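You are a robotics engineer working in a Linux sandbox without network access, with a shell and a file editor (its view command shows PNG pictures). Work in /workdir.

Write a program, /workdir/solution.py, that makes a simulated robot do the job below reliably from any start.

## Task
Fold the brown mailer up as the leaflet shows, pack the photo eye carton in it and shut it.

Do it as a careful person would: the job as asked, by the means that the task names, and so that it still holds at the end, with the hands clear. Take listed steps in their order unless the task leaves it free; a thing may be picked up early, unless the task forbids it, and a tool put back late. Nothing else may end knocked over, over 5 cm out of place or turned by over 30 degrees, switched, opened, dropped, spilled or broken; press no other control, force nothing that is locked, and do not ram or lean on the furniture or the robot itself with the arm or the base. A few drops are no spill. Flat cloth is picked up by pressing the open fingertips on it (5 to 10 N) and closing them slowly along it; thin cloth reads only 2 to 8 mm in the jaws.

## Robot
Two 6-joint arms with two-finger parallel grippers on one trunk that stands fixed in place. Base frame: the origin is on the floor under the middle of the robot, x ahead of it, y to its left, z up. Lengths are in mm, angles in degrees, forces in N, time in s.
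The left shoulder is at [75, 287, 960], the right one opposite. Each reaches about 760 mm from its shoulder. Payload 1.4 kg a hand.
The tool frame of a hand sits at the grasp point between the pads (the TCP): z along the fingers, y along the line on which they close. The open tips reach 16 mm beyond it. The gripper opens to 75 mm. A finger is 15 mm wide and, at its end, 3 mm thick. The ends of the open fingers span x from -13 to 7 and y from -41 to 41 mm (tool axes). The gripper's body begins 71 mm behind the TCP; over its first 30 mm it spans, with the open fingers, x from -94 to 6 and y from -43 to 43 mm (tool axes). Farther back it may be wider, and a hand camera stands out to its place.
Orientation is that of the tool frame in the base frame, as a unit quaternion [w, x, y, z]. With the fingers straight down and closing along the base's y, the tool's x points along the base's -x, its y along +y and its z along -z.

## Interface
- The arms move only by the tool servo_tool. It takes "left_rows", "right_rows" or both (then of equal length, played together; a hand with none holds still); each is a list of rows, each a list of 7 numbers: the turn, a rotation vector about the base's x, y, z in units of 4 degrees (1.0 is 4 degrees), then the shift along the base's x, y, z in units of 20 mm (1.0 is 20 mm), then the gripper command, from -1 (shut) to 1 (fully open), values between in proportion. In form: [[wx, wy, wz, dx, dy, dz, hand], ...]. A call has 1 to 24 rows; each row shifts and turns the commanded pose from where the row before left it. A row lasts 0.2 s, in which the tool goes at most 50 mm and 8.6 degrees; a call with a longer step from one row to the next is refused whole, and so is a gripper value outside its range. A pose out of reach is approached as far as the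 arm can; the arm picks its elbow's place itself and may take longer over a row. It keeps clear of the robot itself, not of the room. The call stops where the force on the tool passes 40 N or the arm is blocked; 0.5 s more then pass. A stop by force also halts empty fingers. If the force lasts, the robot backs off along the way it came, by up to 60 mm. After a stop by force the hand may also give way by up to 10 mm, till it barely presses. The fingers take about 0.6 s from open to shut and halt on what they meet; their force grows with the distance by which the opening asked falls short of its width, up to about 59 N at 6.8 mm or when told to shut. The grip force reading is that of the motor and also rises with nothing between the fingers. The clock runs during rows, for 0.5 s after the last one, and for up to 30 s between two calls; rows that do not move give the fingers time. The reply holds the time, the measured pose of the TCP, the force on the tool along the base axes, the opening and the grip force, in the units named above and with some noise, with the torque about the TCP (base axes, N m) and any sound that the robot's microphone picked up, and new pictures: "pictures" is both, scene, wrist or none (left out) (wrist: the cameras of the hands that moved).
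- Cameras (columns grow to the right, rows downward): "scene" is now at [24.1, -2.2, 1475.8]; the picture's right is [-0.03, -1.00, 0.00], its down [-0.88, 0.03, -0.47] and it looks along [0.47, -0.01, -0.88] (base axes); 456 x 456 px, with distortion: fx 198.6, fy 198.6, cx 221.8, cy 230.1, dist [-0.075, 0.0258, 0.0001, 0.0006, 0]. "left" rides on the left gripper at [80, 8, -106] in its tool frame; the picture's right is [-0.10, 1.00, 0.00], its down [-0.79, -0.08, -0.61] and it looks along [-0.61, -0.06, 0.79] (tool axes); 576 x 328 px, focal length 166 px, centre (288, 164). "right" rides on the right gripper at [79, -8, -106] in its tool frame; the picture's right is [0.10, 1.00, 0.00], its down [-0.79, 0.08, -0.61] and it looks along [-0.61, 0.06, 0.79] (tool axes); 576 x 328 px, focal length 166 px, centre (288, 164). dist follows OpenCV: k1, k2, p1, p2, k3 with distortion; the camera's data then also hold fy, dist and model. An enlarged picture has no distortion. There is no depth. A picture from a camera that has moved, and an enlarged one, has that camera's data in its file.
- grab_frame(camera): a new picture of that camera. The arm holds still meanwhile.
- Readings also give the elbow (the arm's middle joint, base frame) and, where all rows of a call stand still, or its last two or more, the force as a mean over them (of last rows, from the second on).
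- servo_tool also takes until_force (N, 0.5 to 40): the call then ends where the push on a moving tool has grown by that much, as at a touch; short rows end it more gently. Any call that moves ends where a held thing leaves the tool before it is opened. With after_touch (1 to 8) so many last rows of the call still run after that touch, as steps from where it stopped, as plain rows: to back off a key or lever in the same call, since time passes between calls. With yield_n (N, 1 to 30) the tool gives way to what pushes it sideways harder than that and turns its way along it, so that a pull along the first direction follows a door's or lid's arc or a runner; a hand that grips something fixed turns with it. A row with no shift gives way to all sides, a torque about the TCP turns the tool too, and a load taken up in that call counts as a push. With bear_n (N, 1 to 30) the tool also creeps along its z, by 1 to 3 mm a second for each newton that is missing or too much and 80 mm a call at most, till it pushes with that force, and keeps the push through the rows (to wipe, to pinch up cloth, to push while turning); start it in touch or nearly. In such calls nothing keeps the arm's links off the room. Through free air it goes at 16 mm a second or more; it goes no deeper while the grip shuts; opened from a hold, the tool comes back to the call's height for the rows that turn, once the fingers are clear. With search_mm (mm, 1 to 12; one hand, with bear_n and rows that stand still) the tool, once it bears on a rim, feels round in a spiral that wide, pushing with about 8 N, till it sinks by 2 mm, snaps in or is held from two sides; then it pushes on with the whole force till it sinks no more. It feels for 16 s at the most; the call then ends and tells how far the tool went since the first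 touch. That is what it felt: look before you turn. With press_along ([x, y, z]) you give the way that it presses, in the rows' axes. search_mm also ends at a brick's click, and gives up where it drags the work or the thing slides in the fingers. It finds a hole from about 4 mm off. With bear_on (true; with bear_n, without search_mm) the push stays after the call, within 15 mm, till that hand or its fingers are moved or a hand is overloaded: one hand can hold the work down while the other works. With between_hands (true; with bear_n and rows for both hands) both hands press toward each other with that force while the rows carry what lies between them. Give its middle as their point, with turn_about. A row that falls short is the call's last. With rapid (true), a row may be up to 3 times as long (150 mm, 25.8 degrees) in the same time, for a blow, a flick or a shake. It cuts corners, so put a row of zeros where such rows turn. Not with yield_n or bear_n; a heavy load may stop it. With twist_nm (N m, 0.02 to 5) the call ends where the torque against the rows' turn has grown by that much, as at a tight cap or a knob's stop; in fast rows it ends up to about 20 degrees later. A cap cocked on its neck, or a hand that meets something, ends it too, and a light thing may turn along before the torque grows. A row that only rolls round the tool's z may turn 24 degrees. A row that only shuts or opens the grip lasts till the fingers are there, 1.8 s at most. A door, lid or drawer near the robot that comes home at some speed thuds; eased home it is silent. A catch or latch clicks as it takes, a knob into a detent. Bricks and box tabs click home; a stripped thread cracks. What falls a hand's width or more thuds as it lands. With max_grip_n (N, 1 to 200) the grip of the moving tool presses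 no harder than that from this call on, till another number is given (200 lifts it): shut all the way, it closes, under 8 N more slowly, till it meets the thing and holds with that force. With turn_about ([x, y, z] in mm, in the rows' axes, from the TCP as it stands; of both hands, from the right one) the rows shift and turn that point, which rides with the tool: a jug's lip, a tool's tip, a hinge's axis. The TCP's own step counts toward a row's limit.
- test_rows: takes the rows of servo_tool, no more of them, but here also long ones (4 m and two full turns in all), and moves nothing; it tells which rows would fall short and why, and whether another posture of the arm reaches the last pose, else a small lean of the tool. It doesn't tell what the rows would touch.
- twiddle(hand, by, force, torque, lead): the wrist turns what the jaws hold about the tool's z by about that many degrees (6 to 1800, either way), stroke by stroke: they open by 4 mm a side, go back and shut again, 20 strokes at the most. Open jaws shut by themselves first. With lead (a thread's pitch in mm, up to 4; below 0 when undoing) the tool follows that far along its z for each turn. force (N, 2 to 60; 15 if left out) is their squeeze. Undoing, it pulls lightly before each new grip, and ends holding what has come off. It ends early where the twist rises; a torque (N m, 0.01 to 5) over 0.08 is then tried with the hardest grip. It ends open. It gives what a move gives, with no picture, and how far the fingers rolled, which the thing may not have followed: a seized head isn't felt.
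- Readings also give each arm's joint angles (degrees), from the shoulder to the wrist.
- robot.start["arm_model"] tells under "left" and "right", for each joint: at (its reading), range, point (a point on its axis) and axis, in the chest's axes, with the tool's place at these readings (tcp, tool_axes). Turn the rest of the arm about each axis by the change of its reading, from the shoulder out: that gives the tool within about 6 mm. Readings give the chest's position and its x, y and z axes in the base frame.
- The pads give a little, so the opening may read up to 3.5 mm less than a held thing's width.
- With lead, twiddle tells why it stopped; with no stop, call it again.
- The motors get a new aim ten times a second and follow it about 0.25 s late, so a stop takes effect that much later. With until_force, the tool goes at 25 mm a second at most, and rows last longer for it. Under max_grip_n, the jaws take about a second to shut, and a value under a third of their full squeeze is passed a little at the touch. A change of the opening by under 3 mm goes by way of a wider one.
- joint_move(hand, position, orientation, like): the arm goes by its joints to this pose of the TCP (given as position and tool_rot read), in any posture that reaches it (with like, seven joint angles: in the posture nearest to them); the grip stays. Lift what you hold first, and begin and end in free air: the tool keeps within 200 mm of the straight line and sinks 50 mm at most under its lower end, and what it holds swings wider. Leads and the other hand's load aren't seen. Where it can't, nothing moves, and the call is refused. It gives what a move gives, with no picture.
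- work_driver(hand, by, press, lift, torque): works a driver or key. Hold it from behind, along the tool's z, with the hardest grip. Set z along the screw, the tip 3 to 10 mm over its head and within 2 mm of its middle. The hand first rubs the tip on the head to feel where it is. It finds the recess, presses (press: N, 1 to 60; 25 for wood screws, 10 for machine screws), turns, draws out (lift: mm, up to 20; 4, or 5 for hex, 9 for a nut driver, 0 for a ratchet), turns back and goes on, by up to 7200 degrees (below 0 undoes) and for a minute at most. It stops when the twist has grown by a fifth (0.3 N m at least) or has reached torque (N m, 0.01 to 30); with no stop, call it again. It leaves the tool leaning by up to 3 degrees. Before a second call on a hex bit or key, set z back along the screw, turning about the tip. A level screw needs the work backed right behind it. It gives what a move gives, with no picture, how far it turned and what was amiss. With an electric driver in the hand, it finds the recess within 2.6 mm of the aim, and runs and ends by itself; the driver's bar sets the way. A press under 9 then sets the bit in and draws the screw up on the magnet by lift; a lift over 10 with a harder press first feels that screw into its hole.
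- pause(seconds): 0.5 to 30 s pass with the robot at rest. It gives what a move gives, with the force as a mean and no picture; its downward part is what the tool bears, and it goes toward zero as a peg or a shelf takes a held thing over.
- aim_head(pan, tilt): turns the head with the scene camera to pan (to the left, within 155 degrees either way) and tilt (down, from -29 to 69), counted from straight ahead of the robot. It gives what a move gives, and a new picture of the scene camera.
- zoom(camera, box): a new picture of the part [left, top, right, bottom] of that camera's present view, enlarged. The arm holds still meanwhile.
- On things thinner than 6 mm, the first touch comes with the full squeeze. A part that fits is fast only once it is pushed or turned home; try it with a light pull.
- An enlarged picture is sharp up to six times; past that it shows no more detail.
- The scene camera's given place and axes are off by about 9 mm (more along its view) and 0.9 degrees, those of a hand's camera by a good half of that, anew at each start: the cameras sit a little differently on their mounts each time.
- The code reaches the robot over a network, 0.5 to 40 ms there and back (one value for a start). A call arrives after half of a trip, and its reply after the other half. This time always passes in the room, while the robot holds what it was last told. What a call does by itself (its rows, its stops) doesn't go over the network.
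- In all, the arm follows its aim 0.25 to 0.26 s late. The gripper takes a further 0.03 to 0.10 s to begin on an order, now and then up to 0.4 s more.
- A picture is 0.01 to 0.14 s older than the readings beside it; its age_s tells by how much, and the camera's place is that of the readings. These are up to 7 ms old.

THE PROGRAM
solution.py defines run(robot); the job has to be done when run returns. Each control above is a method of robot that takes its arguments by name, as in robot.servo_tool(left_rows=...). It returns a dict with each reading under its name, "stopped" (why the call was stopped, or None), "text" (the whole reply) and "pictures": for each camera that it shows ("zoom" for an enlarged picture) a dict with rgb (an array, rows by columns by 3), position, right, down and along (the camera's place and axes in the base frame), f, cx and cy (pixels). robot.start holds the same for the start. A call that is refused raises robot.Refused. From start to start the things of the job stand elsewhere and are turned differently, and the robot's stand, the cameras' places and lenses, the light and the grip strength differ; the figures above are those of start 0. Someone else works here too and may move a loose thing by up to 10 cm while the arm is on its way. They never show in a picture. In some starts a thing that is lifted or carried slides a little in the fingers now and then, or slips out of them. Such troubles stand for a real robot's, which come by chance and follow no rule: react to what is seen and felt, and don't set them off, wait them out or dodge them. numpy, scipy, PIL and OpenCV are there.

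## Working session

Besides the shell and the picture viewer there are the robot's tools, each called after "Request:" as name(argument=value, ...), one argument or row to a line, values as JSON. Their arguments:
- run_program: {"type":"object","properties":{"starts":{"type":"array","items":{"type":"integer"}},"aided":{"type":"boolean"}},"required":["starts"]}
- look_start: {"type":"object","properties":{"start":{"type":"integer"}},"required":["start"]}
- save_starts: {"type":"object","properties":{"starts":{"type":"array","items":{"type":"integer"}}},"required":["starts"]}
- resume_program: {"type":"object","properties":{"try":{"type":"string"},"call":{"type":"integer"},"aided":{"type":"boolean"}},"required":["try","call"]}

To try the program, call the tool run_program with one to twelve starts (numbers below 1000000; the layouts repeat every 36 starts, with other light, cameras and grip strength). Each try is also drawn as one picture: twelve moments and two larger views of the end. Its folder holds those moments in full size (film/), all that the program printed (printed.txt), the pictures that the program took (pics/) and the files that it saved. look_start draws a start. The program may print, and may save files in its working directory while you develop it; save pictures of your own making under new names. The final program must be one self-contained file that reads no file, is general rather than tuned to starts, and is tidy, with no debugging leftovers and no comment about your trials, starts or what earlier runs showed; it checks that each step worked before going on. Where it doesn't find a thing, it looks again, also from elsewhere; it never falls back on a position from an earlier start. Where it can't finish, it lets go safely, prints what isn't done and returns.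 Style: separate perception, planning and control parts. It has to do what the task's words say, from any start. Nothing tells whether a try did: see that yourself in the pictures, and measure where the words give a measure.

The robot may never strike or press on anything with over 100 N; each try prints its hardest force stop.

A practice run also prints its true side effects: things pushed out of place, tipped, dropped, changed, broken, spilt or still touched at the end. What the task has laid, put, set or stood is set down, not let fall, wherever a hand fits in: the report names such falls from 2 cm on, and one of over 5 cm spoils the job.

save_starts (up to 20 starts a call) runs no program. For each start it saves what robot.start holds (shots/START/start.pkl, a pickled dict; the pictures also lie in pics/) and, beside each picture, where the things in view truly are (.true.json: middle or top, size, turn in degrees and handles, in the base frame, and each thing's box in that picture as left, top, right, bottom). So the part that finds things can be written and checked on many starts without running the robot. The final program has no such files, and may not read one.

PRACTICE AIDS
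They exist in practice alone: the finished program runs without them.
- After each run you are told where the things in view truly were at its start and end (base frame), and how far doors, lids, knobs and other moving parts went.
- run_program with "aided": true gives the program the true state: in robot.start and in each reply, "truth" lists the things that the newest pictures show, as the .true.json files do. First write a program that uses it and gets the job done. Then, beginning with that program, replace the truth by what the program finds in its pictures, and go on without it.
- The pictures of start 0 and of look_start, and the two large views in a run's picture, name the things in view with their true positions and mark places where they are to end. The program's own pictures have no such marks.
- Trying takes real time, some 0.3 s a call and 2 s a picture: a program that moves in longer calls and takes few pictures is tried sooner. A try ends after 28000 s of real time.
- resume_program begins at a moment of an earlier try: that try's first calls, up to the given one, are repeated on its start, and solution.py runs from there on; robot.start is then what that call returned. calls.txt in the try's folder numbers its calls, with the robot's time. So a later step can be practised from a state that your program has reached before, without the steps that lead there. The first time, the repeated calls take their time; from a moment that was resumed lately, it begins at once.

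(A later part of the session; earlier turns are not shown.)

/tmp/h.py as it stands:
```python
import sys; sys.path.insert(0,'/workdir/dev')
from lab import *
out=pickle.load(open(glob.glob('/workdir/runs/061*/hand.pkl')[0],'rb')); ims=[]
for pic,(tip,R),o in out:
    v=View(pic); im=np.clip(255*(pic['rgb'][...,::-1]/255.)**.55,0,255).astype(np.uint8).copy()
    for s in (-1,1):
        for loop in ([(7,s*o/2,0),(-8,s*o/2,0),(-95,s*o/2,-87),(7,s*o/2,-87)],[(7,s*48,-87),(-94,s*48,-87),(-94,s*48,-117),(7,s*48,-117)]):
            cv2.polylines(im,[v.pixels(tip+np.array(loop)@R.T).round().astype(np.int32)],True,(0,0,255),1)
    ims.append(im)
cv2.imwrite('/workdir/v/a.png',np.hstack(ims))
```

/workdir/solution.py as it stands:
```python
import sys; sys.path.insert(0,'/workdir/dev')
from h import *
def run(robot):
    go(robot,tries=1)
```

```bash
cd /workdir; cat $(ls -d runs/* | tail -1)/log.txt | cut -c1-200
```

```text
== #0 survey t0
#5 carton find_carton [ 549. -174.  120.] 26 2.5 err[-0.3  5.9]2 z13 tilt0
#6 carton find_carton [ 551. -172.  118.] 26 0.6 err[0.5 2.7]-0 z13 tilt0
== #6 calibrate t10
#28 look calibrate 0.99 err[-0.1  0.5]-0.0 mv[0. 0.]0 
#50 look calibrate 0.98 err[0.  0.4]-0.0 mv[ 0. -0.]0 
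== #50 make_room t90
places d153 1 sc(374,-14,-64) wa(362,33,-58) le(386,-36,-70) ri(374,123,-100) li(386,58,-88) 0.9
== #50 crease_walls t98
#51 look pinch_front 0.99 err[-0.   0.4]-0.0 mv[-0. -0.]0 
#53 look slide_to_edge 0.96 err[-0.6 -0.1]-0.4 mv[1. 0.]0 
#58 look slide_to_edge 1.00 err[-0.9 -0.3]-0.1 mv[-34.  17.]-12 
#60 look slide_to_edge 0.92 err[-0.9 -0.2]-0.1 mv[1. 0.]0 
#65 look slide_to_edge 0.99 err[-0.9 -0.5]-0.5 mv[-17.   7.]-10 
#67 look slide_to_edge 0.90 err[-1.  -0.3]-0.3 mv[1. 0.]0 
#72 look slide_to_edge 0.98 err[-1.2 -0.5]-0.3 mv[-11.   4.]-9 
#74 look slide_to_edge 0.88 err[-0.9 -0.2]-0.4 mv[1. 0.]0 
#79 look slide_to_edge 0.98 err[-1.  -0.4]-0.2 mv[-9.  4.]-9 
#81 look slide_to_edge 0.89 err[-1.  -0.2]-0.3 mv[1. 0.]0 
#86 look slide_to_edge 0.98 err[-1.3 -0.4]-0.1 mv[-8.  3.]-9 
#88 look slide_to_edge 0.91 err[-1.1 -0.3]-0.2 mv[1. 0.]0 
#93 look slide_to_edge 0.98 err[-1.  -0.4]-0.5 mv[-7.  3.]-8 
Trouble in the step "crease the front and back walls": the blank does not slide to the edge.
GAVE UP crease the front and back walls Lo=0 Lt=0 Li=0 Ri=-0 LF=0 LB=0 Ro=0 Rt=-0 F=0 B=0 lid=0 Lw=0 RF=0 RB=0 flap=-0 Rw=0
calls 93 real 191s cpu 17s sim 159s
```

```bash
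cd /workdir && wc -l src/* && cat build.py && ls dev && cat dev/h.py
```

```text
   106 src/a_geom.py
   164 src/b_card.py
   139 src/c_arm.py
   309 src/d_see.py
   525 src/e_strokes.py
   226 src/f_places.py
   206 src/g_ctl.py
   395 src/h_job.py
  2070 total
import glob,sys
src=''.join(open(f).read() for f in sorted(glob.glob('/workdir/src/[a-z]_*.py')))
open('/workdir/dev/sol.py','w').write(src)
if len(sys.argv)>1: open('/workdir/solution.py','w').write(src)
print(len(src.split('\n')),'lines')
__pycache__
base.py
card.py
ctl.py
dry.py
h.py
job.py
job_092.py
lab.py
opt.py
scan.py
sol.py
sol_old.py
vis.py
why.py
"""dev harness: logs estimates against the truth, saves looks and states"""
import sys,pickle,glob,os,time,builtins,traceback
sys.path.insert(0,'/workdir/dev')
import sol
from sol import *
np.set_printoptions(precision=1,suppress=True,linewidth=220)
_f=[]
def print(*a,**k):
    if not _f: _f.append(open('log.txt','w') if os.getcwd()!='/workdir' else sys.stdout)
    builtins.print(*a,**k,file=_f[0],flush=True)
sol.print=print
TN={'left outer wall':'left outer','left wall top':'left top','left inner wall':'left inner','right outer wall':'right outer','right wall top':'right top','right inner wall':'right inner','front wall':'front','back wall':'back','lid':'lid','tuck flap':'flap','left lid wing':'left wing','right lid wing':'right wing','left front ear':'left front ear','right front ear':'right front ear','left back ear':'left back ear','right back ear':'right back ear'}
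AB=dict(zip(TN.values(),'Lo Lt Li Ro Rt Ri F B lid flap Lw Rw LF RF LB RB'.split()))
def truth(r): return {t['name']:t for t in r.get('truth',[])}
def tangles(r):
    T=truth(r); return {a:T['brown mailer '+k]['now'] for k,a in TN.items() if 'brown mailer '+k in T}
def tplace(r):
    T=truth(r); m=T.get('brown mailer')
    if m is None: return None
    A=[(0,0)];B=[m['centre'][:2]]
    for k,v in(('left outer wall',(-93,0)),('right outer wall',(93,0)),('front wall',(0,-56.5)),('back wall',(0,56.5))):
        t=T.get('brown mailer '+k)
        if t: A.append(v);B.append(t['pivot'][:2])
    A=np.array(A,float);B=np.array(B,float); a=A-A.mean(0);b=B-B.mean(0)
    y=np.radians(m['yaw']); s=(a[:,0]*b[:,1]-a[:,1]*b[:,0]).sum()+4000*np.sin(y); c=(a*b).sum()+4000*np.cos(y)
    yaw=np.degrees(np.arctan2(s,c)); return Place(*(B.mean(0)-turn(EZ,yaw)[:2,:2]@A.mean(0)),yaw)
def extra(r): return [l for l in r['text'].split('\n') if not l.startswith(('left_','right_','chest','head','time','left joints','right joints','stops so far'))]
class S: job=None; gauge=None; n=0; last=None; view=None; share=[]; t0=time.time(); verbose=(); peek=(); step=''; stop=None; keep=True; angles={}
class Rob:
    def __init__(s,robot): s._r=robot; s.start=robot.start; s.Refused=robot.Refused
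    def __getattr__(s,k):
        f=getattr(s._r,k)
        def g(**a):
            r=f(**a); S.n+=1; S.last=r; S.angles.update(tangles(r))
            if k=='servo_tool':
                e=extra(r)
                if r['stopped'] or e: print(f'   #{S.n} !',*[x[:90] for x in e or [r['stopped']]])
            return r
        return g
def gauged(P):
    if P is None or S.gauge is None: return P
    a,b=S.gauge; return Place(*b.world(a.local(P.origin))[:2],P.yaw-a.yaw+b.yaw)
_blank=Job.find_blank
def find_blank(s):
    r=_blank(s)
    if r and tplace(S.last): S.gauge=(tplace(S.last),s.mailer.place)
    return r
Job.find_blank=find_blank
_fit=sol.fit_mailer
def fit(view,m,sp):
    r=_fit(view,m,sp); S.view=view; S.share.append(r[1]); return r
sol.fit_mailer=fit
_scene=Eyes.scene
def scene(s,*a,**k):
    v=_scene(s,*a,**k); S.zoom=S.last; return v
Eyes.scene=scene
_look=Job.look
def look(s,expected=None,doubtful=(),search=False,**k):
    S.share=[]; start=s.mailer
    try: _look(s,expected,doubtful,search,**k)
    finally:
        P=gauged(tplace(S.last)); A=tangles(S.last); m=s.mailer; t=''
        if P: t=f'err{P.local(m.place.origin)[:2]}{wrap(m.place.yaw-P.yaw):.1f} mv{start.place.local(P.origin)[:2].round()}{wrap(P.yaw-start.place.yaw):.0f} '
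        names=[n for n in NAMES[1:] if n in doubtful or n in (expected or ()) and not n.endswith(('top','inner')) or (n in A and abs(A[n]-m.angle(n))>(14 if 'ear' in n or n.endswith(('top','inner')) else 6))]
        t+=' '.join(f"{AB[n]}{m.angle(n):.0f}/{A[n]:.0f}" if n in A else f"{AB[n]}{m.angle(n):.0f}/?" for n in names)
        print(f'#{S.n} look',sys._getframe(1).f_code.co_name,' '.join(f'{x:.2f}' for x in S.share),t)
        if S.keep and S.view is not None:
            v=S.view; pic=S.zoom['pictures']['zoom']
            pickle.dump(dict(n=S.n,pic={**pic,'rgb':cv2.imencode('.png',pic['rgb'])[1]},position=v.position,rot=v.rot,hidden=np.packbits(v.hidden),start=(start.place.values(),start.angles),expected=expected,doubtful=doubtful,search=search,true=(P and P.values(),A),est=(m.place.values(),m.angles),step=S.step,who=sys._getframe(1).f_code.co_name),open('looks.pkl','ab'))
Job.look=look
def peek(tag=''):
    j=S.job; r=S.last
    try: j.eyes.scene(j.mailer.bent({'back':60}).points(),10)
    except Exception as e: print('peek failed',e)
    A=tangles(S.last); P=gauged(tplace(S.last)); M=j.mailer.place
    return ' '.join(f'{AB[k]}={v:.0f}' for k,v in A.items() if abs(v)>1.5 and (not S.only or AB[k] in S.only))+(f' dM{M.local(P.origin)[:2]}{wrap(P.yaw-M.yaw):.0f}' if P else '')
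S.only=()
_play=Hands.play
def play(s,strokes):
    for it in strokes:
        _play(s,[it])
        if S.step in S.verbose or S.step in S.peek:
            h=next(iter(it.paths)); M=S.job.mailer.place; p,R=s.pose(h); g=s.goal[h]; f=vec(SIGN[h],1,1); n=S.n
            print(f' #{n}',h[0],M.local(p)*f,'e',(p-g.tip)@M.rot*f,f'{np.linalg.norm(to_rotvec(R@g.rot.T)):.0f}d o{s.opening(h):.0f}',peek() if S.step in S.peek and not it.settle else '')
Hands.play=play
def save(j):
    r=j.hands.robot; j.hands.robot=j.eyes.robot=None
    try: pickle.dump((j,S.gauge,S.angles),open(f'state{S.n}.pkl','wb'))
    finally: j.hands.robot=j.eyes.robot=r
_attempt=Job.attempt
class Halt(Exception): pass
def attempt(s,text,step,*a,**k):
    S.step=step+''.join('_'+x[0] for x in a)
    if S.step==S.stop: raise Halt
    save(s); print(f'== #{S.n} {S.step} t{time.time()-S.t0:.0f}')
    if S.tries: k['tries']=S.tries
    return _attempt(s,text,step,*a,**k)
S.tries=None
Job.attempt=attempt
_places=Planner.places
def places(s,start,cartons):
    r=_places(s,start,cartons); print('places',f'd{s.edge.offset:.0f}',len(cartons),*[f'{n[:2]}({p.origin[0]:.0f},{p.origin[1]:.0f},{p.yaw:.0f})' for n,p in r[0].items()],f'{r[1]:.1f}'); return r
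Planner.places=places
_carton=sol.find_carton
def carton(view,mask,floor=0.0):
    c,miss=_carton(view,mask,floor); T=truth(S.last).get('photo eye carton')
    if mask is view.yellow:
        t=''
        if c and T:
            P=gauged(Place(*T['centre'][:2],T['yaw'])); t=f"err{P.local(c.place.origin)[:2]}{wrap(c.place.yaw-P.yaw,180):.0f} z{T['centre'][2]-730:.0f} tilt{T['tilt']}"
        print(f'#{S.n} carton',sys._getframe(1).f_code.co_name,c and c.place.values().round(),c and c.size[2],f'{miss:.1f}',t)
    return c,miss
sol.find_carton=carton
_transfer=Planner.transfer
def transfer(s,c,m):
    r=_transfer(s,c,m); print('transfer',f'{r[2]:.1f} back',-r[1].rot[:,2]@m.place.rot,'x',r[1].rot[:,0]@m.place.rot); return r
Planner.transfer=transfer
def go(robot,run=None,n=0,**k):
    for a,b in k.items(): setattr(S,a,b)
    rob=Rob(robot); S.n=n; S.last=robot.start
    if run:
        j,S.gauge,S.angles=pickle.load(open(glob.glob(f'/workdir/runs/{run}*/state{n}.pkl')[0],'rb')); j.hands.robot=j.eyes.robot=rob
        if j.planner: j.planner.stages=Planner(j.planner.arms,None,None,None).stages
    else: j=Job(rob)
    S.job=j
    if 'prep' in k: k['prep'](j)
    try:
        j.work(); print('DONE',' '.join(f'{AB[k]}={v:.0f}' for k,v in S.angles.items()))
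    except Halt: save(j); print(f'== #{S.n} halted')
    except Failure as f: print('GAVE UP',f,' '.join(f'{AB[k]}={v:.0f}' for k,v in S.angles.items()))
    except Exception: print(traceback.format_exc()[-900:])
    print(f'calls {S.n} real {time.time()-S.t0:.0f}s cpu {time.process_time():.0f}s sim {j.hands.reply["time"]:.0f}s')
```

```bash
cd /workdir && cat src/a_geom.py src/b_card.py
```

```text
"""Fold the brown mailer, pack the photo eye carton in it and shut the lid.

Lengths are in mm, angles in degrees, forces in N. The parts, in order: geometry, models of the
card and of the arms, perception, planning, control, and the job itself.
"""
import re
from collections import namedtuple
from itertools import chain, product

import cv2
import numpy as np
from scipy import ndimage
from scipy.optimize import least_squares
from scipy.spatial.transform import Rotation

# ---------------------------------------------------------------------------------- geometry

EX, EY, EZ = np.eye(3)
LEVEL = EX + EY
HANDS = ('left', 'right')
OTHER = {'left': 'right', 'right': 'left'}
SIGN = {'left': -1, 'right': 1}
TABLE = 730.0


class Failure(Exception):
    """A step could not be finished."""


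def vec(*values):
    return np.array(values, float)


def sin(angle):
    return np.sin(np.radians(angle))


def cos(angle):
    return np.cos(np.radians(angle))


def bearing(v):
    return np.degrees(np.arctan2(v[1], v[0]))


def wrap(angle, period=360):
    return (angle + period / 2) % period - period / 2


def unit(v):
    v = np.asarray(v, float)
    return v / (np.linalg.norm(v, axis=-1, keepdims=True) + 1e-12)


def turn(axis, angle):
    """Rotation matrix about a unit axis."""
    x, y, z = axis
    k = np.array([[0, -z, y], [z, 0, -x], [-y, x, 0]])
    return np.eye(3) + sin(angle) * k + (1 - cos(angle)) * k @ k


def from_rotvec(v):
    return turn(unit(v), np.linalg.norm(v))


def to_rotvec(rot):
    return Rotation.from_matrix(rot).as_rotvec(degrees=True)


def blend(rot0, rot1, share):
    return from_rotvec(to_rotvec(rot1 @ rot0.T) * share) @ rot0


def axes(z, x):
    """Orientation with the given z, and with its x as near to the given one as can be."""
    z = unit(z)
    x = unit(np.asarray(x, float) - z * (z @ x))
    return np.column_stack([x, np.cross(z, x), z])


class Place:
    """A frame lying on the table top."""

    def __init__(self, x, y, yaw):
        self.origin, self.yaw, self.rot = vec(x, y, TABLE), yaw, turn(EZ, yaw)

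    def world(self, points):
        return self.origin + np.asarray(points, float) @ self.rot.T

    def local(self, points):
        return (np.asarray(points, float) - self.origin) @ self.rot

    def values(self):
        return vec(*self.origin[:2], self.yaw)


def between(start, end, share):
    change = end.values() - start.values()
    return Place(*(start.values() + share * vec(*change[:2], wrap(change[2]))))


class Line(namedtuple('Line', 'normal offset')):
    """A straight line on the table; its normal points away from the robot."""

    def beyond(self, points):
        return points @ self.normal - self.offset


# ---------------------------------------------------------------------------- model: the card
# The mailer's frame lies under the middle of its floor: x to its right, y toward its lid.

HALF = 1.5
Panel = namedtuple('Panel', 'parent hinge outward outline')


def mirrored(outline):
    return [(-x, y) for x, y in outline[::-1]]


def flipped(outline):
    return [(x, -y) for x, y in outline[::-1]]


def cut_pattern():
    """The panels of the flat blank, each with the crease that joins it to its parent."""
    def whole(half):
        return half + mirrored(half)

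    def band(half):
        return half + flipped(half)

    panels = {
        'floor': Panel(None, (0, 0), (0, 1), whole([(93, -56.5), (93, 56.5)])),
        'front': Panel('floor', (0, -56.5), (0, -1), whole(
            [(0.01, -98.3), (5.5, -99.8), (9.5, -103.8), (11, -109.3), (90, -109.3), (90, -56.5)])),
        'back': Panel('floor', (0, 56.5), (0, 1), whole([(90, 56.5), (90, 109.4)])),
        'lid': Panel('back', (0, 109.4), (0, 1), whole([(82.4, 109.4), (82.4, 218.7)])),
        'flap': Panel('lid', (0, 218.7), (0, 1), whole(
            [(77.2, 218.7), (77.2, 243), (74.5, 254), (66.5, 262.2), (56, 265)]))}
    ear = [(90, 59.5), (138.3, 59.5), (142.3, 63.5), (142.3, 91.3), (117, 105.3), (90, 107.3)]
    wing = [(82.4, 112.3), (89, 113.3), (96, 117.3), (104, 124), (112, 133.5), (119, 144.5),
            (125.8, 158), (125.8, 196.3), (82.4, 211.8)]
    outer = band([(93, -56.5), (99, -57.8), (146, -57.8)])
    top = band([(146, -53.6), (153, -53.4)])
    inner = band([(153, -53.4), (204, -50.6), (204, -39.5), (206.7, -38), (206.7, -21), (204, -19.5)])
    for side in HANDS:
        for name, parent, x, outline in (
                ('front ear', 'front', 90, flipped(ear)), ('back ear', 'back', 90, ear),
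                ('wing', 'lid', 82.4, wing), ('outer', 'floor', 93, outer),
                ('top', side + ' outer', 146, top), ('inner', side + ' top', 153, inner)):
            panels[f'{side} {name}'] = Panel(parent, (x * SIGN[side], 0), (SIGN[side], 0),
                                             outline if side == 'right' else mirrored(outline))
    return panels


PANELS = cut_pattern()
NAMES = list(PANELS)
SLOTS = [[(s * x, t * y) for x, y in ((84.5, 17.8), (89, 17.8), (89, 41.3), (84.5, 41.3))]
         for s in (1, -1) for t in (1, -1)]


def panel_poses(angles):
    """For each panel (rot, shift), which take its flat mid-plane points to the mailer's frame."""
    poses = {'floor': (np.eye(3), vec(0, 0, HALF))}
    for name in NAMES[1:]:
        panel = PANELS[name]
        rot, shift = poses[panel.parent]
        fold = turn((panel.outward[1], -panel.outward[0], 0), angles.get(name, 0.0))
        hinge = vec(*panel.hinge, 0)
        poses[name] = rot @ fold, shift + rot @ (hinge - fold @ hinge)
    return poses


def hangs_on(name, other):
    """Whether a panel moves with the crease of the other."""
    return name is not None and (name == other or hangs_on(PANELS[name].parent, other))


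def crease_length(name):
    panel = PANELS[name]
    ends = [p for p in np.array(panel.outline) if abs((p - panel.hinge) @ panel.outward) < 0.1]
    return np.ptp(np.array(ends) @ vec(panel.outward[1], panel.outward[0]))


def rest_angle(peak):
    """The angle to which a crease springs back once it has been folded this far."""
    return 0.6 * max(peak - 18, 0)


def crease_moment(name, angle, peak=0):
    """The moment in N mm that holds a crease at this angle."""
    return 0.009 * crease_length(name) * (angle - rest_angle(max(peak, angle)))


def rim_samples(step=4.0):
    """Rows of (panel, x, y, outward x, outward y, joined panel or -1) along all outlines."""
    outlines = [np.array(PANELS[name].outline, np.float32) for name in NAMES]
    loops = [(i, loop, 1) for i, loop in enumerate(outlines)]
    loops += [(0, np.array(slot, np.float32), -1) for slot in SLOTS]
    rows = []
    for index, loop, sense in loops:
        sense *= np.sign(cv2.contourArea(loop, True))
        for a, b in zip(loop, np.roll(loop, -1, 0)):
            length = np.linalg.norm(b - a)
            if length < 5:
                continue
            along = (b - a) / length
            outward = sense * vec(along[1], -along[0])
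            count = max(1, int((length - 2) / step))
            for share in (np.arange(count) + 0.5) / count:
                point = a + along * (1 + share * (length - 2))
                probe = tuple(map(float, point + 0.5 * outward))
                joined = [i for i, other in enumerate(outlines)
                          if i != index and cv2.pointPolygonTest(other, probe, False) > 0]
                rows.append((index, *point, *outward, joined[0] if joined else -1))
    return np.array(rows)


RIM = rim_samples()


def card_grid(step=9.0):
    """Rows of (panel, x, y) that cover the blank."""
    rows = [RIM[::2, :3]]
    for index, name in enumerate(NAMES):
        outline = np.array(PANELS[name].outline, np.float32)
        (x0, y0), (x1, y1) = outline.min(0), outline.max(0)
        rows.append([(index, x, y) for x in np.arange(x0 + 3.5, x1, step) for y in np.arange(y0 + 3.5, y1, step)
                     if cv2.pointPolygonTest(outline, (float(x), float(y)), False) > 0])
    return np.vstack(rows)


GRID = card_grid()


def card_points(angles, rows=GRID, lift=0.0):
    """Where these rows of (panel, x, y) lie in the mailer's frame."""
    poses = panel_poses(angles)
    rots, shifts = (np.array([poses[name][k] for name in NAMES]) for k in (0, 1))
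    index = rows[:, 0].astype(int)
    return np.einsum('kij,kj->ki', rots[index], np.c_[rows[:, 1:3], np.zeros(len(rows)) + lift]) + shifts[index]


class Mailer(namedtuple('Mailer', 'place angles')):
    """Where the mailer lies and how far each of its creases is folded."""

    def points(self, rows=GRID, lift=0.0):
        return self.place.world(card_points(self.angles, rows, lift))

    def bent(self, angles):
        return Mailer(self.place, {**self.angles, **angles})

    def angle(self, name):
        return self.angles.get(name, 0.0)


class Carton(namedtuple('Carton', 'place size floor', defaults=(0.0,))):
    """A block that stands at this height over the table."""
    SIZES = (95, 48, 26), (95, 26, 48)

    def shell(self, counts=(9, 6, 3)):
        shares = product(*(np.linspace(-0.5, 0.5, count) for count in counts))
        return self.place.world((np.array(list(shares)) + 0.5 * EZ) * self.size + self.floor * EZ)

    def corners(self):
        return self.shell((2, 2, 2))

    def gap(self, points):
        outside = np.abs(self.place.local(points) - EZ * (self.floor + self.size[2] / 2)) - vec(*self.size) / 2
        return np.linalg.norm(np.maximum(outside, 0), axis=-1) + np.minimum(outside.max(-1), 0)
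```

```bash
cd /workdir && cat src/g_ctl.py src/f_places.py
```

```text
# ----------------------------------------------------------------------------------- control

class Hands:
    """Moves the fingertips along true paths in spite of soft, sticky joints."""

    def __init__(self, robot):
        self.robot, self.reply, self.clicks = robot, robot.start, 0
        self.arms, self.command, self.goal, self.bias = {}, {}, {}, {}
        for hand in HANDS:
            points = robot.start['arm_model'][hand]['point']
            self.arms[hand] = Arm(hand, vec(*points[0][:2], points[1][2]) + robot.start['chest position'])
            self.restart(hand, self.opening(hand))

    def restart(self, hand, opening):
        """Take the present pose as the command, as the robot does at the start and after a stop."""
        self.command[hand] = *self.read_pose(hand), opening
        self.goal[hand] = Goal(*self.pose(hand), opening, NO_FORCE)
        self.bias[hand] = np.zeros(6)

    def read_pose(self, hand):
        w, x, y, z = self.reply[hand + '_tool_rot']
        rot = Rotation.from_quat([x, y, z, w]).as_matrix()
        return self.reply[hand + '_position'] + rot @ TIP, rot

    def joints(self, hand):
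        """The joint readings, refined by the finer reading of the tip's place."""
        arm, q = self.arms[hand], np.delete(self.reply[hand + '_joint angles'], 2)
        levers = np.radians(arm.levers(q))
        return q + levers @ np.linalg.solve(levers.T @ levers + 4 * np.eye(3), self.read_pose(hand)[0] - arm.forward(q)[0])

    def lead(self, hand):
        return self.arms[hand].inverse(*self.command[hand][:2])[0] - self.joints(hand)

    def pose(self, hand):
        return self.arms[hand].true_pose(self.joints(hand), self.lead(hand))

    def tip(self, hand):
        return self.pose(hand)[0]

    def opening(self, hand):
        return self.reply[hand + '_opening']

    def send(self, steps):
        """Play lists of (joint command, opening), one list for each hand and all of one length."""
        aims = [{hand: (*self.arms[hand].forward(np.clip(q, Arm.LOW + 0.5, Arm.HIGH - 0.5)), opening)
                 for hand, (q, opening) in zip(steps, step)} for step in zip(*steps.values())]
        while aims:
            aims = self.subdivide(aims)
            batch, aims = aims[:24], aims[24:]
            last, rows = dict(self.command), {hand + '_rows': [] for hand in batch[0]}
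            for aim in batch:
                for hand in batch[0]:
                    rows[hand + '_rows'].append(self.row(last[hand], aim.get(hand, last[hand])))
                last.update(aim)
            self.reply = self.robot.servo_tool(**rows, pictures='none')
            self.command = last
            self.clicks += self.reply['text'].count('click')
            slip = re.search(r'row (\d+).*left the tool', self.reply['stopped'] or '')
            if slip:
                # The stop has dropped both commands, so take them up again where they were.
                done = int(slip.group(1)) - 1
                aims = [{**last, **batch[done]}] + batch[done + 1:] + aims
                self.command = {hand: (*self.read_pose(hand), aims[0][hand][2]) for hand in HANDS}
            elif self.reply['stopped'] or 'would meet' in self.reply['text']:
                for hand in HANDS:
                    self.restart(hand, self.command[hand][2])
                raise Failure('the arm was stopped: ' + (self.reply['stopped'] or 'it came too near to the robot'))

    def subdivide(self, aims):
        """The same way in steps that are short enough for a row."""
        last, way = dict(self.command), []
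        for aim in aims:
            count = max(self.pieces(last[hand], end, 44.01, 8.01) for hand, end in aim.items())
            for s in np.arange(1, count + 1) / count:
                way.append({hand: (last[hand][0] + (tip - last[hand][0]) * s, blend(last[hand][1], rot, s),
                                   last[hand][2] + (opening - last[hand][2]) * s)
                            for hand, (tip, rot, opening) in aim.items()})
            last.update(aim)
        return way

    @staticmethod
    def pieces(start, end, length, angle):
        return int(np.ceil(max(np.linalg.norm(end[0] - start[0]) / length,
                               np.linalg.norm(to_rotvec(end[1] @ start[1].T)) / angle, 1)))

    @staticmethod
    def row(start, end):
        shift = end[0] - end[1] @ TIP - start[0] + start[1] @ TIP
        return [*map(float, to_rotvec(end[1] @ start[1].T) / 4), *map(float, shift / 20),
                float(np.clip(end[2] / 37.5 - 1, -1, 1))]

    def follow(self, paths, speed=20, spin=6, bias=0.0):
        """Run through lists of goals; the command leads each joint by its friction and its load."""
        steps = {hand: [] for hand in paths}
        last = {hand: self.arms[hand].readings(*self.pose(hand))[0] for hand in paths}
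        for index in range(max(map(len, paths.values()))):
            ends = {hand: path[min(index, len(path) - 1)] for hand, path in paths.items()}
            count = max(max(self.pieces(self.goal[hand], end, speed, spin),
                            int(np.linalg.norm((end.force - self.goal[hand].force)[:3]) / 4))
                        for hand, end in ends.items())
            for hand, end in ends.items():
                arm = self.arms[hand]
                end = end._replace(force=arm.bearable(arm.readings(end.tip, end.rot)[0], end.force))
                for share in np.arange(1, count + 1) / count:
                    goal = partway(self.goal[hand], end, share)
                    q, _ = arm.readings(goal.tip, goal.rot)
                    lead = (arm.friction(q, goal.force) + Arm.PLAY) * np.tanh((q - last[hand]) / 0.12)
                    steps[hand].append((q + lead + arm.give(q, goal.force) + bias, goal.opening))
                    last[hand] = q
                self.goal[hand], self.bias[hand] = end, bias + np.zeros(6)
        self.send(steps)

    def track(self, hand, goals, step, reach=28):
        """Go through goals in short steps, leading the command by what the card has held back so far."""
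        arm = self.arms[hand]
        for end in goals:
            start = self.goal[hand]
            count = max(self.pieces(start, end, step, step), int(abs(end.opening - start.opening) / 6))
            for share in np.arange(1, count + 1) / count:
                goal = partway(start, end, share)
                self.follow({hand: [goal]}, bias=self.bias[hand])
                q = arm.readings(goal.tip, goal.rot)[0]
                bias = self.bias[hand] + 0.7 * (q - arm.readings(*self.pose(hand))[0])
                self.bias[hand] = bias * min(1, reach / np.linalg.norm(np.radians(bias) @ arm.levers(q)),
                                             0.25 * reach / np.abs(bias).max())

    def anchor(self, hand):
        """Take the tip's present place as its goal; gives the pose that it truly has."""
        tip, rot = self.pose(hand)
        self.goal[hand], self.bias[hand] = self.goal[hand]._replace(tip=tip), np.zeros(6)
        return self.goal[hand]._replace(rot=rot)

    def settle(self, hand, tolerance, tries=4):
        """In free air, work off the error that the joints' friction has left."""
        arm, goal = self.arms[hand], self.goal[hand]
        for _ in range(tries):
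            tip, rot = self.pose(hand)
            if np.linalg.norm(goal.tip - tip) < tolerance:
                break
            q = self.joints(hand)
            missing = arm.readings(goal.tip, goal.rot)[0] - arm.readings(tip, rot)[0]
            lead, way, friction = self.lead(hand), np.sign(missing), arm.friction(q)
            start = np.where(lead * way > 0.6 * friction, np.minimum(lead * way, 1.5 * friction), 0.85 * friction)
            self.send({hand: [(q + np.where(np.abs(missing) > 0.08, missing + way * start, 0.5 * lead), goal.opening)]})

    def play(self, strokes):
        """Carry out strokes that are given in the base frame."""
        for item in strokes:
            hand, goals = next(iter(item.paths.items()))
            if item.track:
                self.track(hand, goals, item.track)
            else:
                self.follow(item.paths, item.speed, item.spin)
            if item.settle:
                self.settle(hand, item.settle)

    def park(self, *hands):
        paths = {hand: [PARK[hand]] for hand in hands if np.linalg.norm(self.goal[hand].tip - PARK[hand].tip) > 1}
        if paths:
            self.follow(paths, speed=35, spin=8)

    def back_off(self, hand):
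        """Let go of whatever the hand holds or presses, and draw it back along its fingers."""
        now = Goal(*self.pose(hand), self.command[hand][2], NO_FORCE)
        if np.linalg.norm(now.tip - PARK[hand].tip) > 30:
            loose = now._replace(opening=min(self.opening(hand) + 14, 75) if self.opening(hand) > 1 else 0)
            away = drawn_back(loose, np.clip((TABLE + 100 - now.tip[2]) / max(-now.rot[2, 2], 0.5), 35, 110))
            self.follow({hand: [now, loose, loose, away]}, speed=12)


class Eyes:
    """Takes the pictures, and corrects the poses that their cameras report."""

    def __init__(self, robot, hands):
        self.robot, self.hands = robot, hands
        self.whole, self.correction = View(robot.start['pictures']['scene']), np.zeros(6)

    def aim(self, pan, tilt):
        self.whole = View(self.robot.aim_head(pan=pan, tilt=tilt)['pictures']['scene'])

    def learn(self, change):
        self.correction = self.correction + (change.reshape(2, 3) @ self.whole.rot).ravel()

    def scene(self, points, margin):
        """An enlarged picture of the scene camera that holds these points."""
        pixels, size = self.whole.pixels(points), vec(*self.whole.light.shape[::-1])
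        margin *= self.whole.focal[0] / self.whole.depth(points.mean(0))
        half = min(np.ptp(pixels, axis=0).max() / 2 + margin, size.min() / 2)
        middle = np.clip((pixels.min(0) + pixels.max(0)) / 2, half, size - half)
        box = [int(v) for v in (*(middle - half), *(middle + half))]
        view = View(self.robot.zoom(camera='scene', box=box)['pictures']['zoom'])
        view.nudge((self.correction.reshape(2, 3) @ self.whole.rot.T).ravel())
        for hand, arm in self.hands.arms.items():
            centres, radii = arm.spheres(self.hands.joints(hand) + arm.errors[:6])
            view.hide(centres[:14] + arm.errors[12:15], radii[:14])
        return view

    def wrist(self, hand):
        """A picture of the hand's camera, and the camera's nominal pose on the tool."""
        view, hands = View(self.robot.grab_frame(camera=hand)['pictures'][hand]), self.hands
        tip, rot = hands.read_pose(hand)
        mount = (view.position - tip) @ rot, rot.T @ view.rot
        view.position, view.rot = hands.arms[hand].camera_pose(hands.joints(hand), hands.lead(hand), mount)
        return view, mount


# ----------------------------------------------------------------------- planning: the places

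STAND = 150.0    # no part of a low arm may come nearer to the robot's stand
AMPLE = 2.0      # margins count in units of what is needed; more than this is no better
OVERHANG = 25
PARK = {'left': Goal(vec(230, 480, 930), axes(-EZ, -EX), 0, NO_FORCE),
        'right': Goal(vec(250, -450, 930), axes(-EZ, -EX), 0, NO_FORCE)}
WALLS_UP = {'back': 88, 'front': 90}
Stage = namedtuple('Stage', 'angles rests strokes')


def shut_side(hand):
    return {f'{hand} {name}': 90 for name in ('front ear', 'back ear', 'outer', 'top', 'inner')}


def stages():
    """For each part of the work: the mailer's shape, the points that must lie on the table, the strokes."""
    def side(hand):
        holder, grip = OTHER[hand], HOLD_GRIP[OTHER[hand]]
        strokes = chain([stroke(holder, front_grip(grip, 90, 8))], fold_ears(hand), roll_box(holder, grip),
                        stand_lid_up(hand) if hand == 'left' else (), raise_side(hand), roll_side_in(hand),
                        squeeze_side(hand, 8), press_tabs_home(hand, 8, 16), leave_side(hand))
        if hand == 'left':
            strokes = chain(strokes, leave_front(holder, grip), take_front(hand, HOLD_GRIP[hand], 90))
        return Stage({**WALLS_UP, **(shut_side('left') if hand == 'right' else {})},
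                     [(SIGN[holder] * (grip.x + 12), -66, 0)] + [(SIGN[hand] * x, -50, 0) for x in (110, 160)], strokes)

    floor = [(x, y, 0) for x in (-102, 102) for y in (-65, 65)]
    grip, lid, across = SCOOP_GRIP, {'back': 87, 'lid': 0}, on_lid(60, 74, 20, 50, 0)
    walls = chain(pitch_floor(grip), push_back_over(grip, 30), crush_back(grip, vec(68, 27, 38)), push_front_over(grip),
                  crush_front(vec(58, -27, 37)), take_front('right', HOLD_GRIP['right'], 86))
    shutting = chain(leave_front('left', HOLD_GRIP['left']), hold_wall('right'), bend_wing('left', lid),
                     crush_wing('left', lid), hold_wall('left'), bend_wing('right', lid), crush_wing('right', lid),
                     bend_flap('right', lid), lower_lid('right', 0, 53), enter_flap('right', across),
                     press_lid('right', on_lid(71, 74, 31, 50, 0)))
    return {'scoop': Stage({}, [], scoop_front()), 'walls': Stage({}, floor, walls), 'left': side('left'),
            'right': side('right'),
            'lid': Stage({**WALLS_UP, **shut_side('left'), **shut_side('right')},
                         [(x, -56, 0) for x in (-93, 93)], shutting)}


def moments(strokes):
    """Each goal of the strokes as (hand, goal, the other hand's goal at that time)."""
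    now = {}
    for item in strokes:
        now.update({hand: goals[-1] for hand, goals in item.paths.items()})
        for hand, goals in item.paths.items():
            yield from ((hand, goal, now.get(OTHER[hand]) if goal is goals[-1] else None) for goal in goals)


def best_option(options, checks, margin):
    """Of rows (most margin, cost, option), the one whose least margin less its cost is the greatest."""
    best, choice, checks = -np.inf, None, list(checks)
    for most, cost, option in sorted(options, key=lambda row: row[1] - row[0]):
        if most - cost <= best:
            break
        for index, check in enumerate(checks):
            most = min(most, margin(option, check))
            if most - cost <= best + 0.03:
                checks.insert(0, checks.pop(index))
                break
        else:
            best, choice = most - cost, (option, most)
    if choice is None:
        raise Failure('there is no room on the table')
    return choice


class Planner:
    """Chooses where and how to work, so that the arms reach and nothing else is touched."""

    def __init__(self, arms, edge, leaflet, others):
        self.arms, self.edge, self.leaflet, self.others = arms, edge, leaflet, others
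        self.stages = {name: stage._replace(strokes=list(stage.strokes)) for name, stage in stages().items()}

    def room(self, points, cartons=()):
        """How far these points are from the leaflet, the other things and these cartons."""
        gaps = [sin(36) * (points[..., 2] - TABLE) - cos(36) * self.leaflet.beyond(points)]
        return np.min(gaps + [carton.gap(points) for carton in (*self.others, *cartons)], 0)

    def balls(self, hand, goal):
        """The balls of an arm at a goal, and its margin to its joints' limits and to the stand."""
        arm = self.arms[hand]
        q, limit = arm.readings(goal.tip, goal.rot)
        centres, radii = arm.spheres(q + arm.errors[:6])
        lead = q + arm.give(q, arm.bearable(q, goal.force)) if goal.force.any() else q
        aimed = arm.spheres(lead)[0] if goal.force.any() else centres - arm.errors[12:15]
        stand = (np.maximum(aimed[:, 0] - STAND, aimed[:, 2] - 910) - radii).min()
        limit = min(limit, (lead - Arm.LOW).min(), (Arm.HIGH - lead).min())
        return centres + arm.errors[12:15], radii, min(limit / 12, stand / 20)

    def margin(self, hand, goal, other=None, cartons=()):
        centres, radii, margin = self.balls(hand, goal)
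        margin = min(margin, (self.room(centres, cartons) - radii).min() / 15 + 0.5)
        if other is not None:
            others, sizes, _ = self.balls(OTHER[hand], other)
            gap = (np.linalg.norm(centres[:, None] - others, axis=2) - radii[:, None] - sizes).min()
            margin = min(margin, (gap + 30) / 15)
        return margin

    def place_for(self, name, near, cartons):
        """The best place of the mailer for a stage, and its margin."""
        stage, normal, options = self.stages[name], self.edge.normal, []
        outline = card_points(stage.angles, RIM[RIM[:, 5] < 0][::3])
        for yaw in bearing(normal) - 90 + np.arange(-56, 17, 6):
            rot = turn(EZ, yaw)
            if stage.rests:
                depths = -(stage.rests @ rot.T @ normal).min() + np.arange(0, 170, 18)
            else:
                depths = [-OVERHANG - rot @ vec(SCOOP_GRIP.x, -109.3, 0) @ normal]
            for depth, x in product(depths, np.arange(290, 480, 12)):
                place = Place(x, (self.edge.offset + depth - x * normal[0]) / normal[1], yaw)
                room = self.room(place.world(outline), cartons).min()
                cost = np.linalg.norm((place.values() - near.values()) * vec(1, 1, 2)) / 600
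                options.append((min(room / 14, AMPLE), cost, place))

        def margin(place, check):
            hand, goal, other = check
            return self.margin(hand, to_world(goal, place, hand), other and to_world(other, place, OTHER[hand]), cartons)

        return best_option(options, moments(stage.strokes), margin)

    def places(self, start, cartons):
        """A place for each stage, and the least margin of all."""
        places, least = {}, AMPLE
        for name in self.stages:
            start, margin = self.place_for(name, start, cartons)
            places[name], least = start, min(least, margin)
        return places, least

    def route(self, outline, start, end, cartons=()):
        """Places by which a thing with this outline slides from start to end without meeting the others."""
        def way(via):
            corners = [start, Place(*via, start.yaw), Place(*via, end.yaw), end] if via else [start, end]
            return [start] + [between(a, b, s) for a, b in zip(corners, corners[1:]) for s in np.arange(1, 7) / 6]

        def merit(via):
            places = way(via)
            room = [self.room(place.world(outline), cartons).min() for place in places]
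            steps = np.diff([place.origin for place in places], axis=0)
            return min(*room, 15) + 0.1 * np.minimum(room, 15).mean() - 0.02 * np.linalg.norm(steps, axis=1).sum() - bool(via)

        vias = [between(start, end, 0.5).origin + vec(x, y, 0) for x, y in product(range(-90, 91, 30), repeat=2)]
        return way(max([None] + [tuple(via[:2]) for via in vias if self.edge.beyond(via) > 70], key=merit))

    def slide(self, route, spots, opening, force, cartons=()):
        """Strokes that press on a thing with the open fingers and slide it along a route."""
        def goal(option, index):
            hand, spot, tilt, heading, roll = option
            middle = route[len(route) // 2]
            outward = turn(EZ, heading) @ unit((middle.world(spot) - self.arms[hand].shoulder) * LEVEL)
            rot = axes(outward * sin(tilt) - EZ * cos(tilt), -roll * outward)
            way = unit(route[min(index + 1, len(route) - 1)].world(spot) - route[max(index - 1, 0)].world(spot))
            return Goal(route[index].world(spot) + 7 * sin(tilt) * EZ, route[index].rot @ middle.rot.T @ rot, opening,
                        load(force * (0.4 * way - EZ)))

        def margin(option, check):
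            return self.margin(option[0], moved(goal(option, check[0]), 0, 0, check[1]), cartons=cartons)

        options = [(AMPLE, option[2] / 60 + abs(option[3]) / 200, option)
                   for option in product(HANDS, spots, (8, 18, 28, 38), (0, -25, 25), (1,))]
        checks = [(index, 0) for index in range(0, len(route), 3)] + [(0, 80), (len(route) - 1, 80)]
        option, _ = best_option(options, checks, margin)
        hand, goals = option[0], [goal(option, index) for index in range(len(route))]
        first, last = (goal._replace(force=NO_FORCE) for goal in (goals[0], goals[-1]))
        approach = [stroke(hand, moved(first, 0, 0, 90), moved(first, 0, 0, 25), speed=35)]
        return hand, approach, [stroke(hand, first, first._replace(force=load(-force * EZ)), speed=8),
                                stroke(hand, *goals, goals[-1], speed=8, spin=3),
                                stroke(hand, last, moved(last, 0, 0, 80), speed=15)]

    def lookouts(self, hand, place):
        """Varied poses from which a hand's camera sees the flat blank."""
        shoulder, middle = self.arms[hand].shoulder, place.world((0, 20, 0))
        middle[0] = max(middle[0], 370)
        outward = unit((middle - shoulder) * LEVEL)
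        aside, reach = np.cross(EZ, outward), (middle - shoulder) @ outward
        for out, side, roll, farther, across, height in (
                (30, 0, 0, 0, 0, 120), (12, 25, 70, -40, -50, 70), (45, 0, 85, 30, 60, 70),
                (12, -25, -70, -40, 50, 70), (45, 0, -85, 30, -60, 70), (10, 0, 0, -30, 0, 50)):
            rot = axes(outward * sin(out) / cos(out) + aside * sin(side) / cos(side) - EZ, -outward) @ turn(EZ, roll)
            radius = np.clip(reach + farther, 330, 460 if out < 20 else 560)
            goal = Goal(middle + outward * (radius - reach) + aside * across + EZ * height, rot, 0, NO_FORCE)
            goals = [moved(goal, shift, 0, 0) for shift in (0, 30, 60)]
            yield from [goal for goal in goals if self.margin(hand, goal) > 0.5][:1]

    def spare_spot(self, carton, outlines, reach=520):
        """The nearest place for the carton that is clear of these points and easy to reach."""
        def merit(place):
            trial = carton._replace(place=place)
            corners = trial.corners()
            room = min(trial.gap(outlines).min(), self.room(corners).min(), self.edge.beyond(corners).min())
            beyond = np.linalg.norm((place.origin - shoulder) * LEVEL) - reach
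            return (5 * min(room - 28, 0) - np.linalg.norm(place.origin - carton.place.origin) - 1.5 * max(beyond, 0)
                    - 0.3 * abs(wrap(outward - place.yaw, 180)))

        shoulder = self.arms['right'].shoulder
        outward = bearing(carton.place.origin - shoulder)
        yaws = carton.place.yaw + np.clip(wrap(outward - carton.place.yaw, 180), -50, 50) * vec(1, 0.5, 0)
        return max((Place(*(carton.place.origin[:2] + shift), yaw)
                    for shift in product(range(-160, 161, 20), repeat=2) for yaw in yaws), key=merit)

    def transfer(self, carton, mailer):
        """The goals at which the carton is gripped and set down in the tray, and their margin."""
        def goals(option):
            flip, tilt, roll, shift, end = option
            rot = turn(EZ, flip) @ leaning(tilt, roll, 0)
            hold = vec(shift, 0, max(carton.size[2] - 20, 6))
            grip = Goal(carton.place.world(hold), carton.place.rot @ rot, opening, NO_FORCE)
            packed = Place(*mailer.place.world((0, -6, 0))[:2], mailer.place.yaw + end + flip)
            return grip, Goal(packed.world(hold + 3.5 * EZ), packed.rot @ rot, carton.size[1] + 14, NO_FORCE)

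        def margin(option, check):
            which, height = check
            goal = moved(goals(option)[which], 0, 0, height)
            gap = hand_gap(goal, card if which else around).min()
            return min(self.margin('right', goal), gap / 5 + (0 if which else 1))

        opening, card = min(carton.size[1] + 24, 75), mailer.points()
        around = np.vstack([other.shell() for other in self.others] + [card])
        options = [(1.5, abs(roll) / 25 + abs(tilt) / 300 + abs(shift) / 60, (flip, tilt, roll, shift, end))
                   for flip, tilt, roll, shift, end in product((0, 180), range(-42, 43, 6), (0, -6, 6, -12, 12),
                                                               (0, -18, 18), (0, 180))]
        option, least = best_option(options, product((0, 1), (0, 70)), margin)
        return *goals(option), least
```

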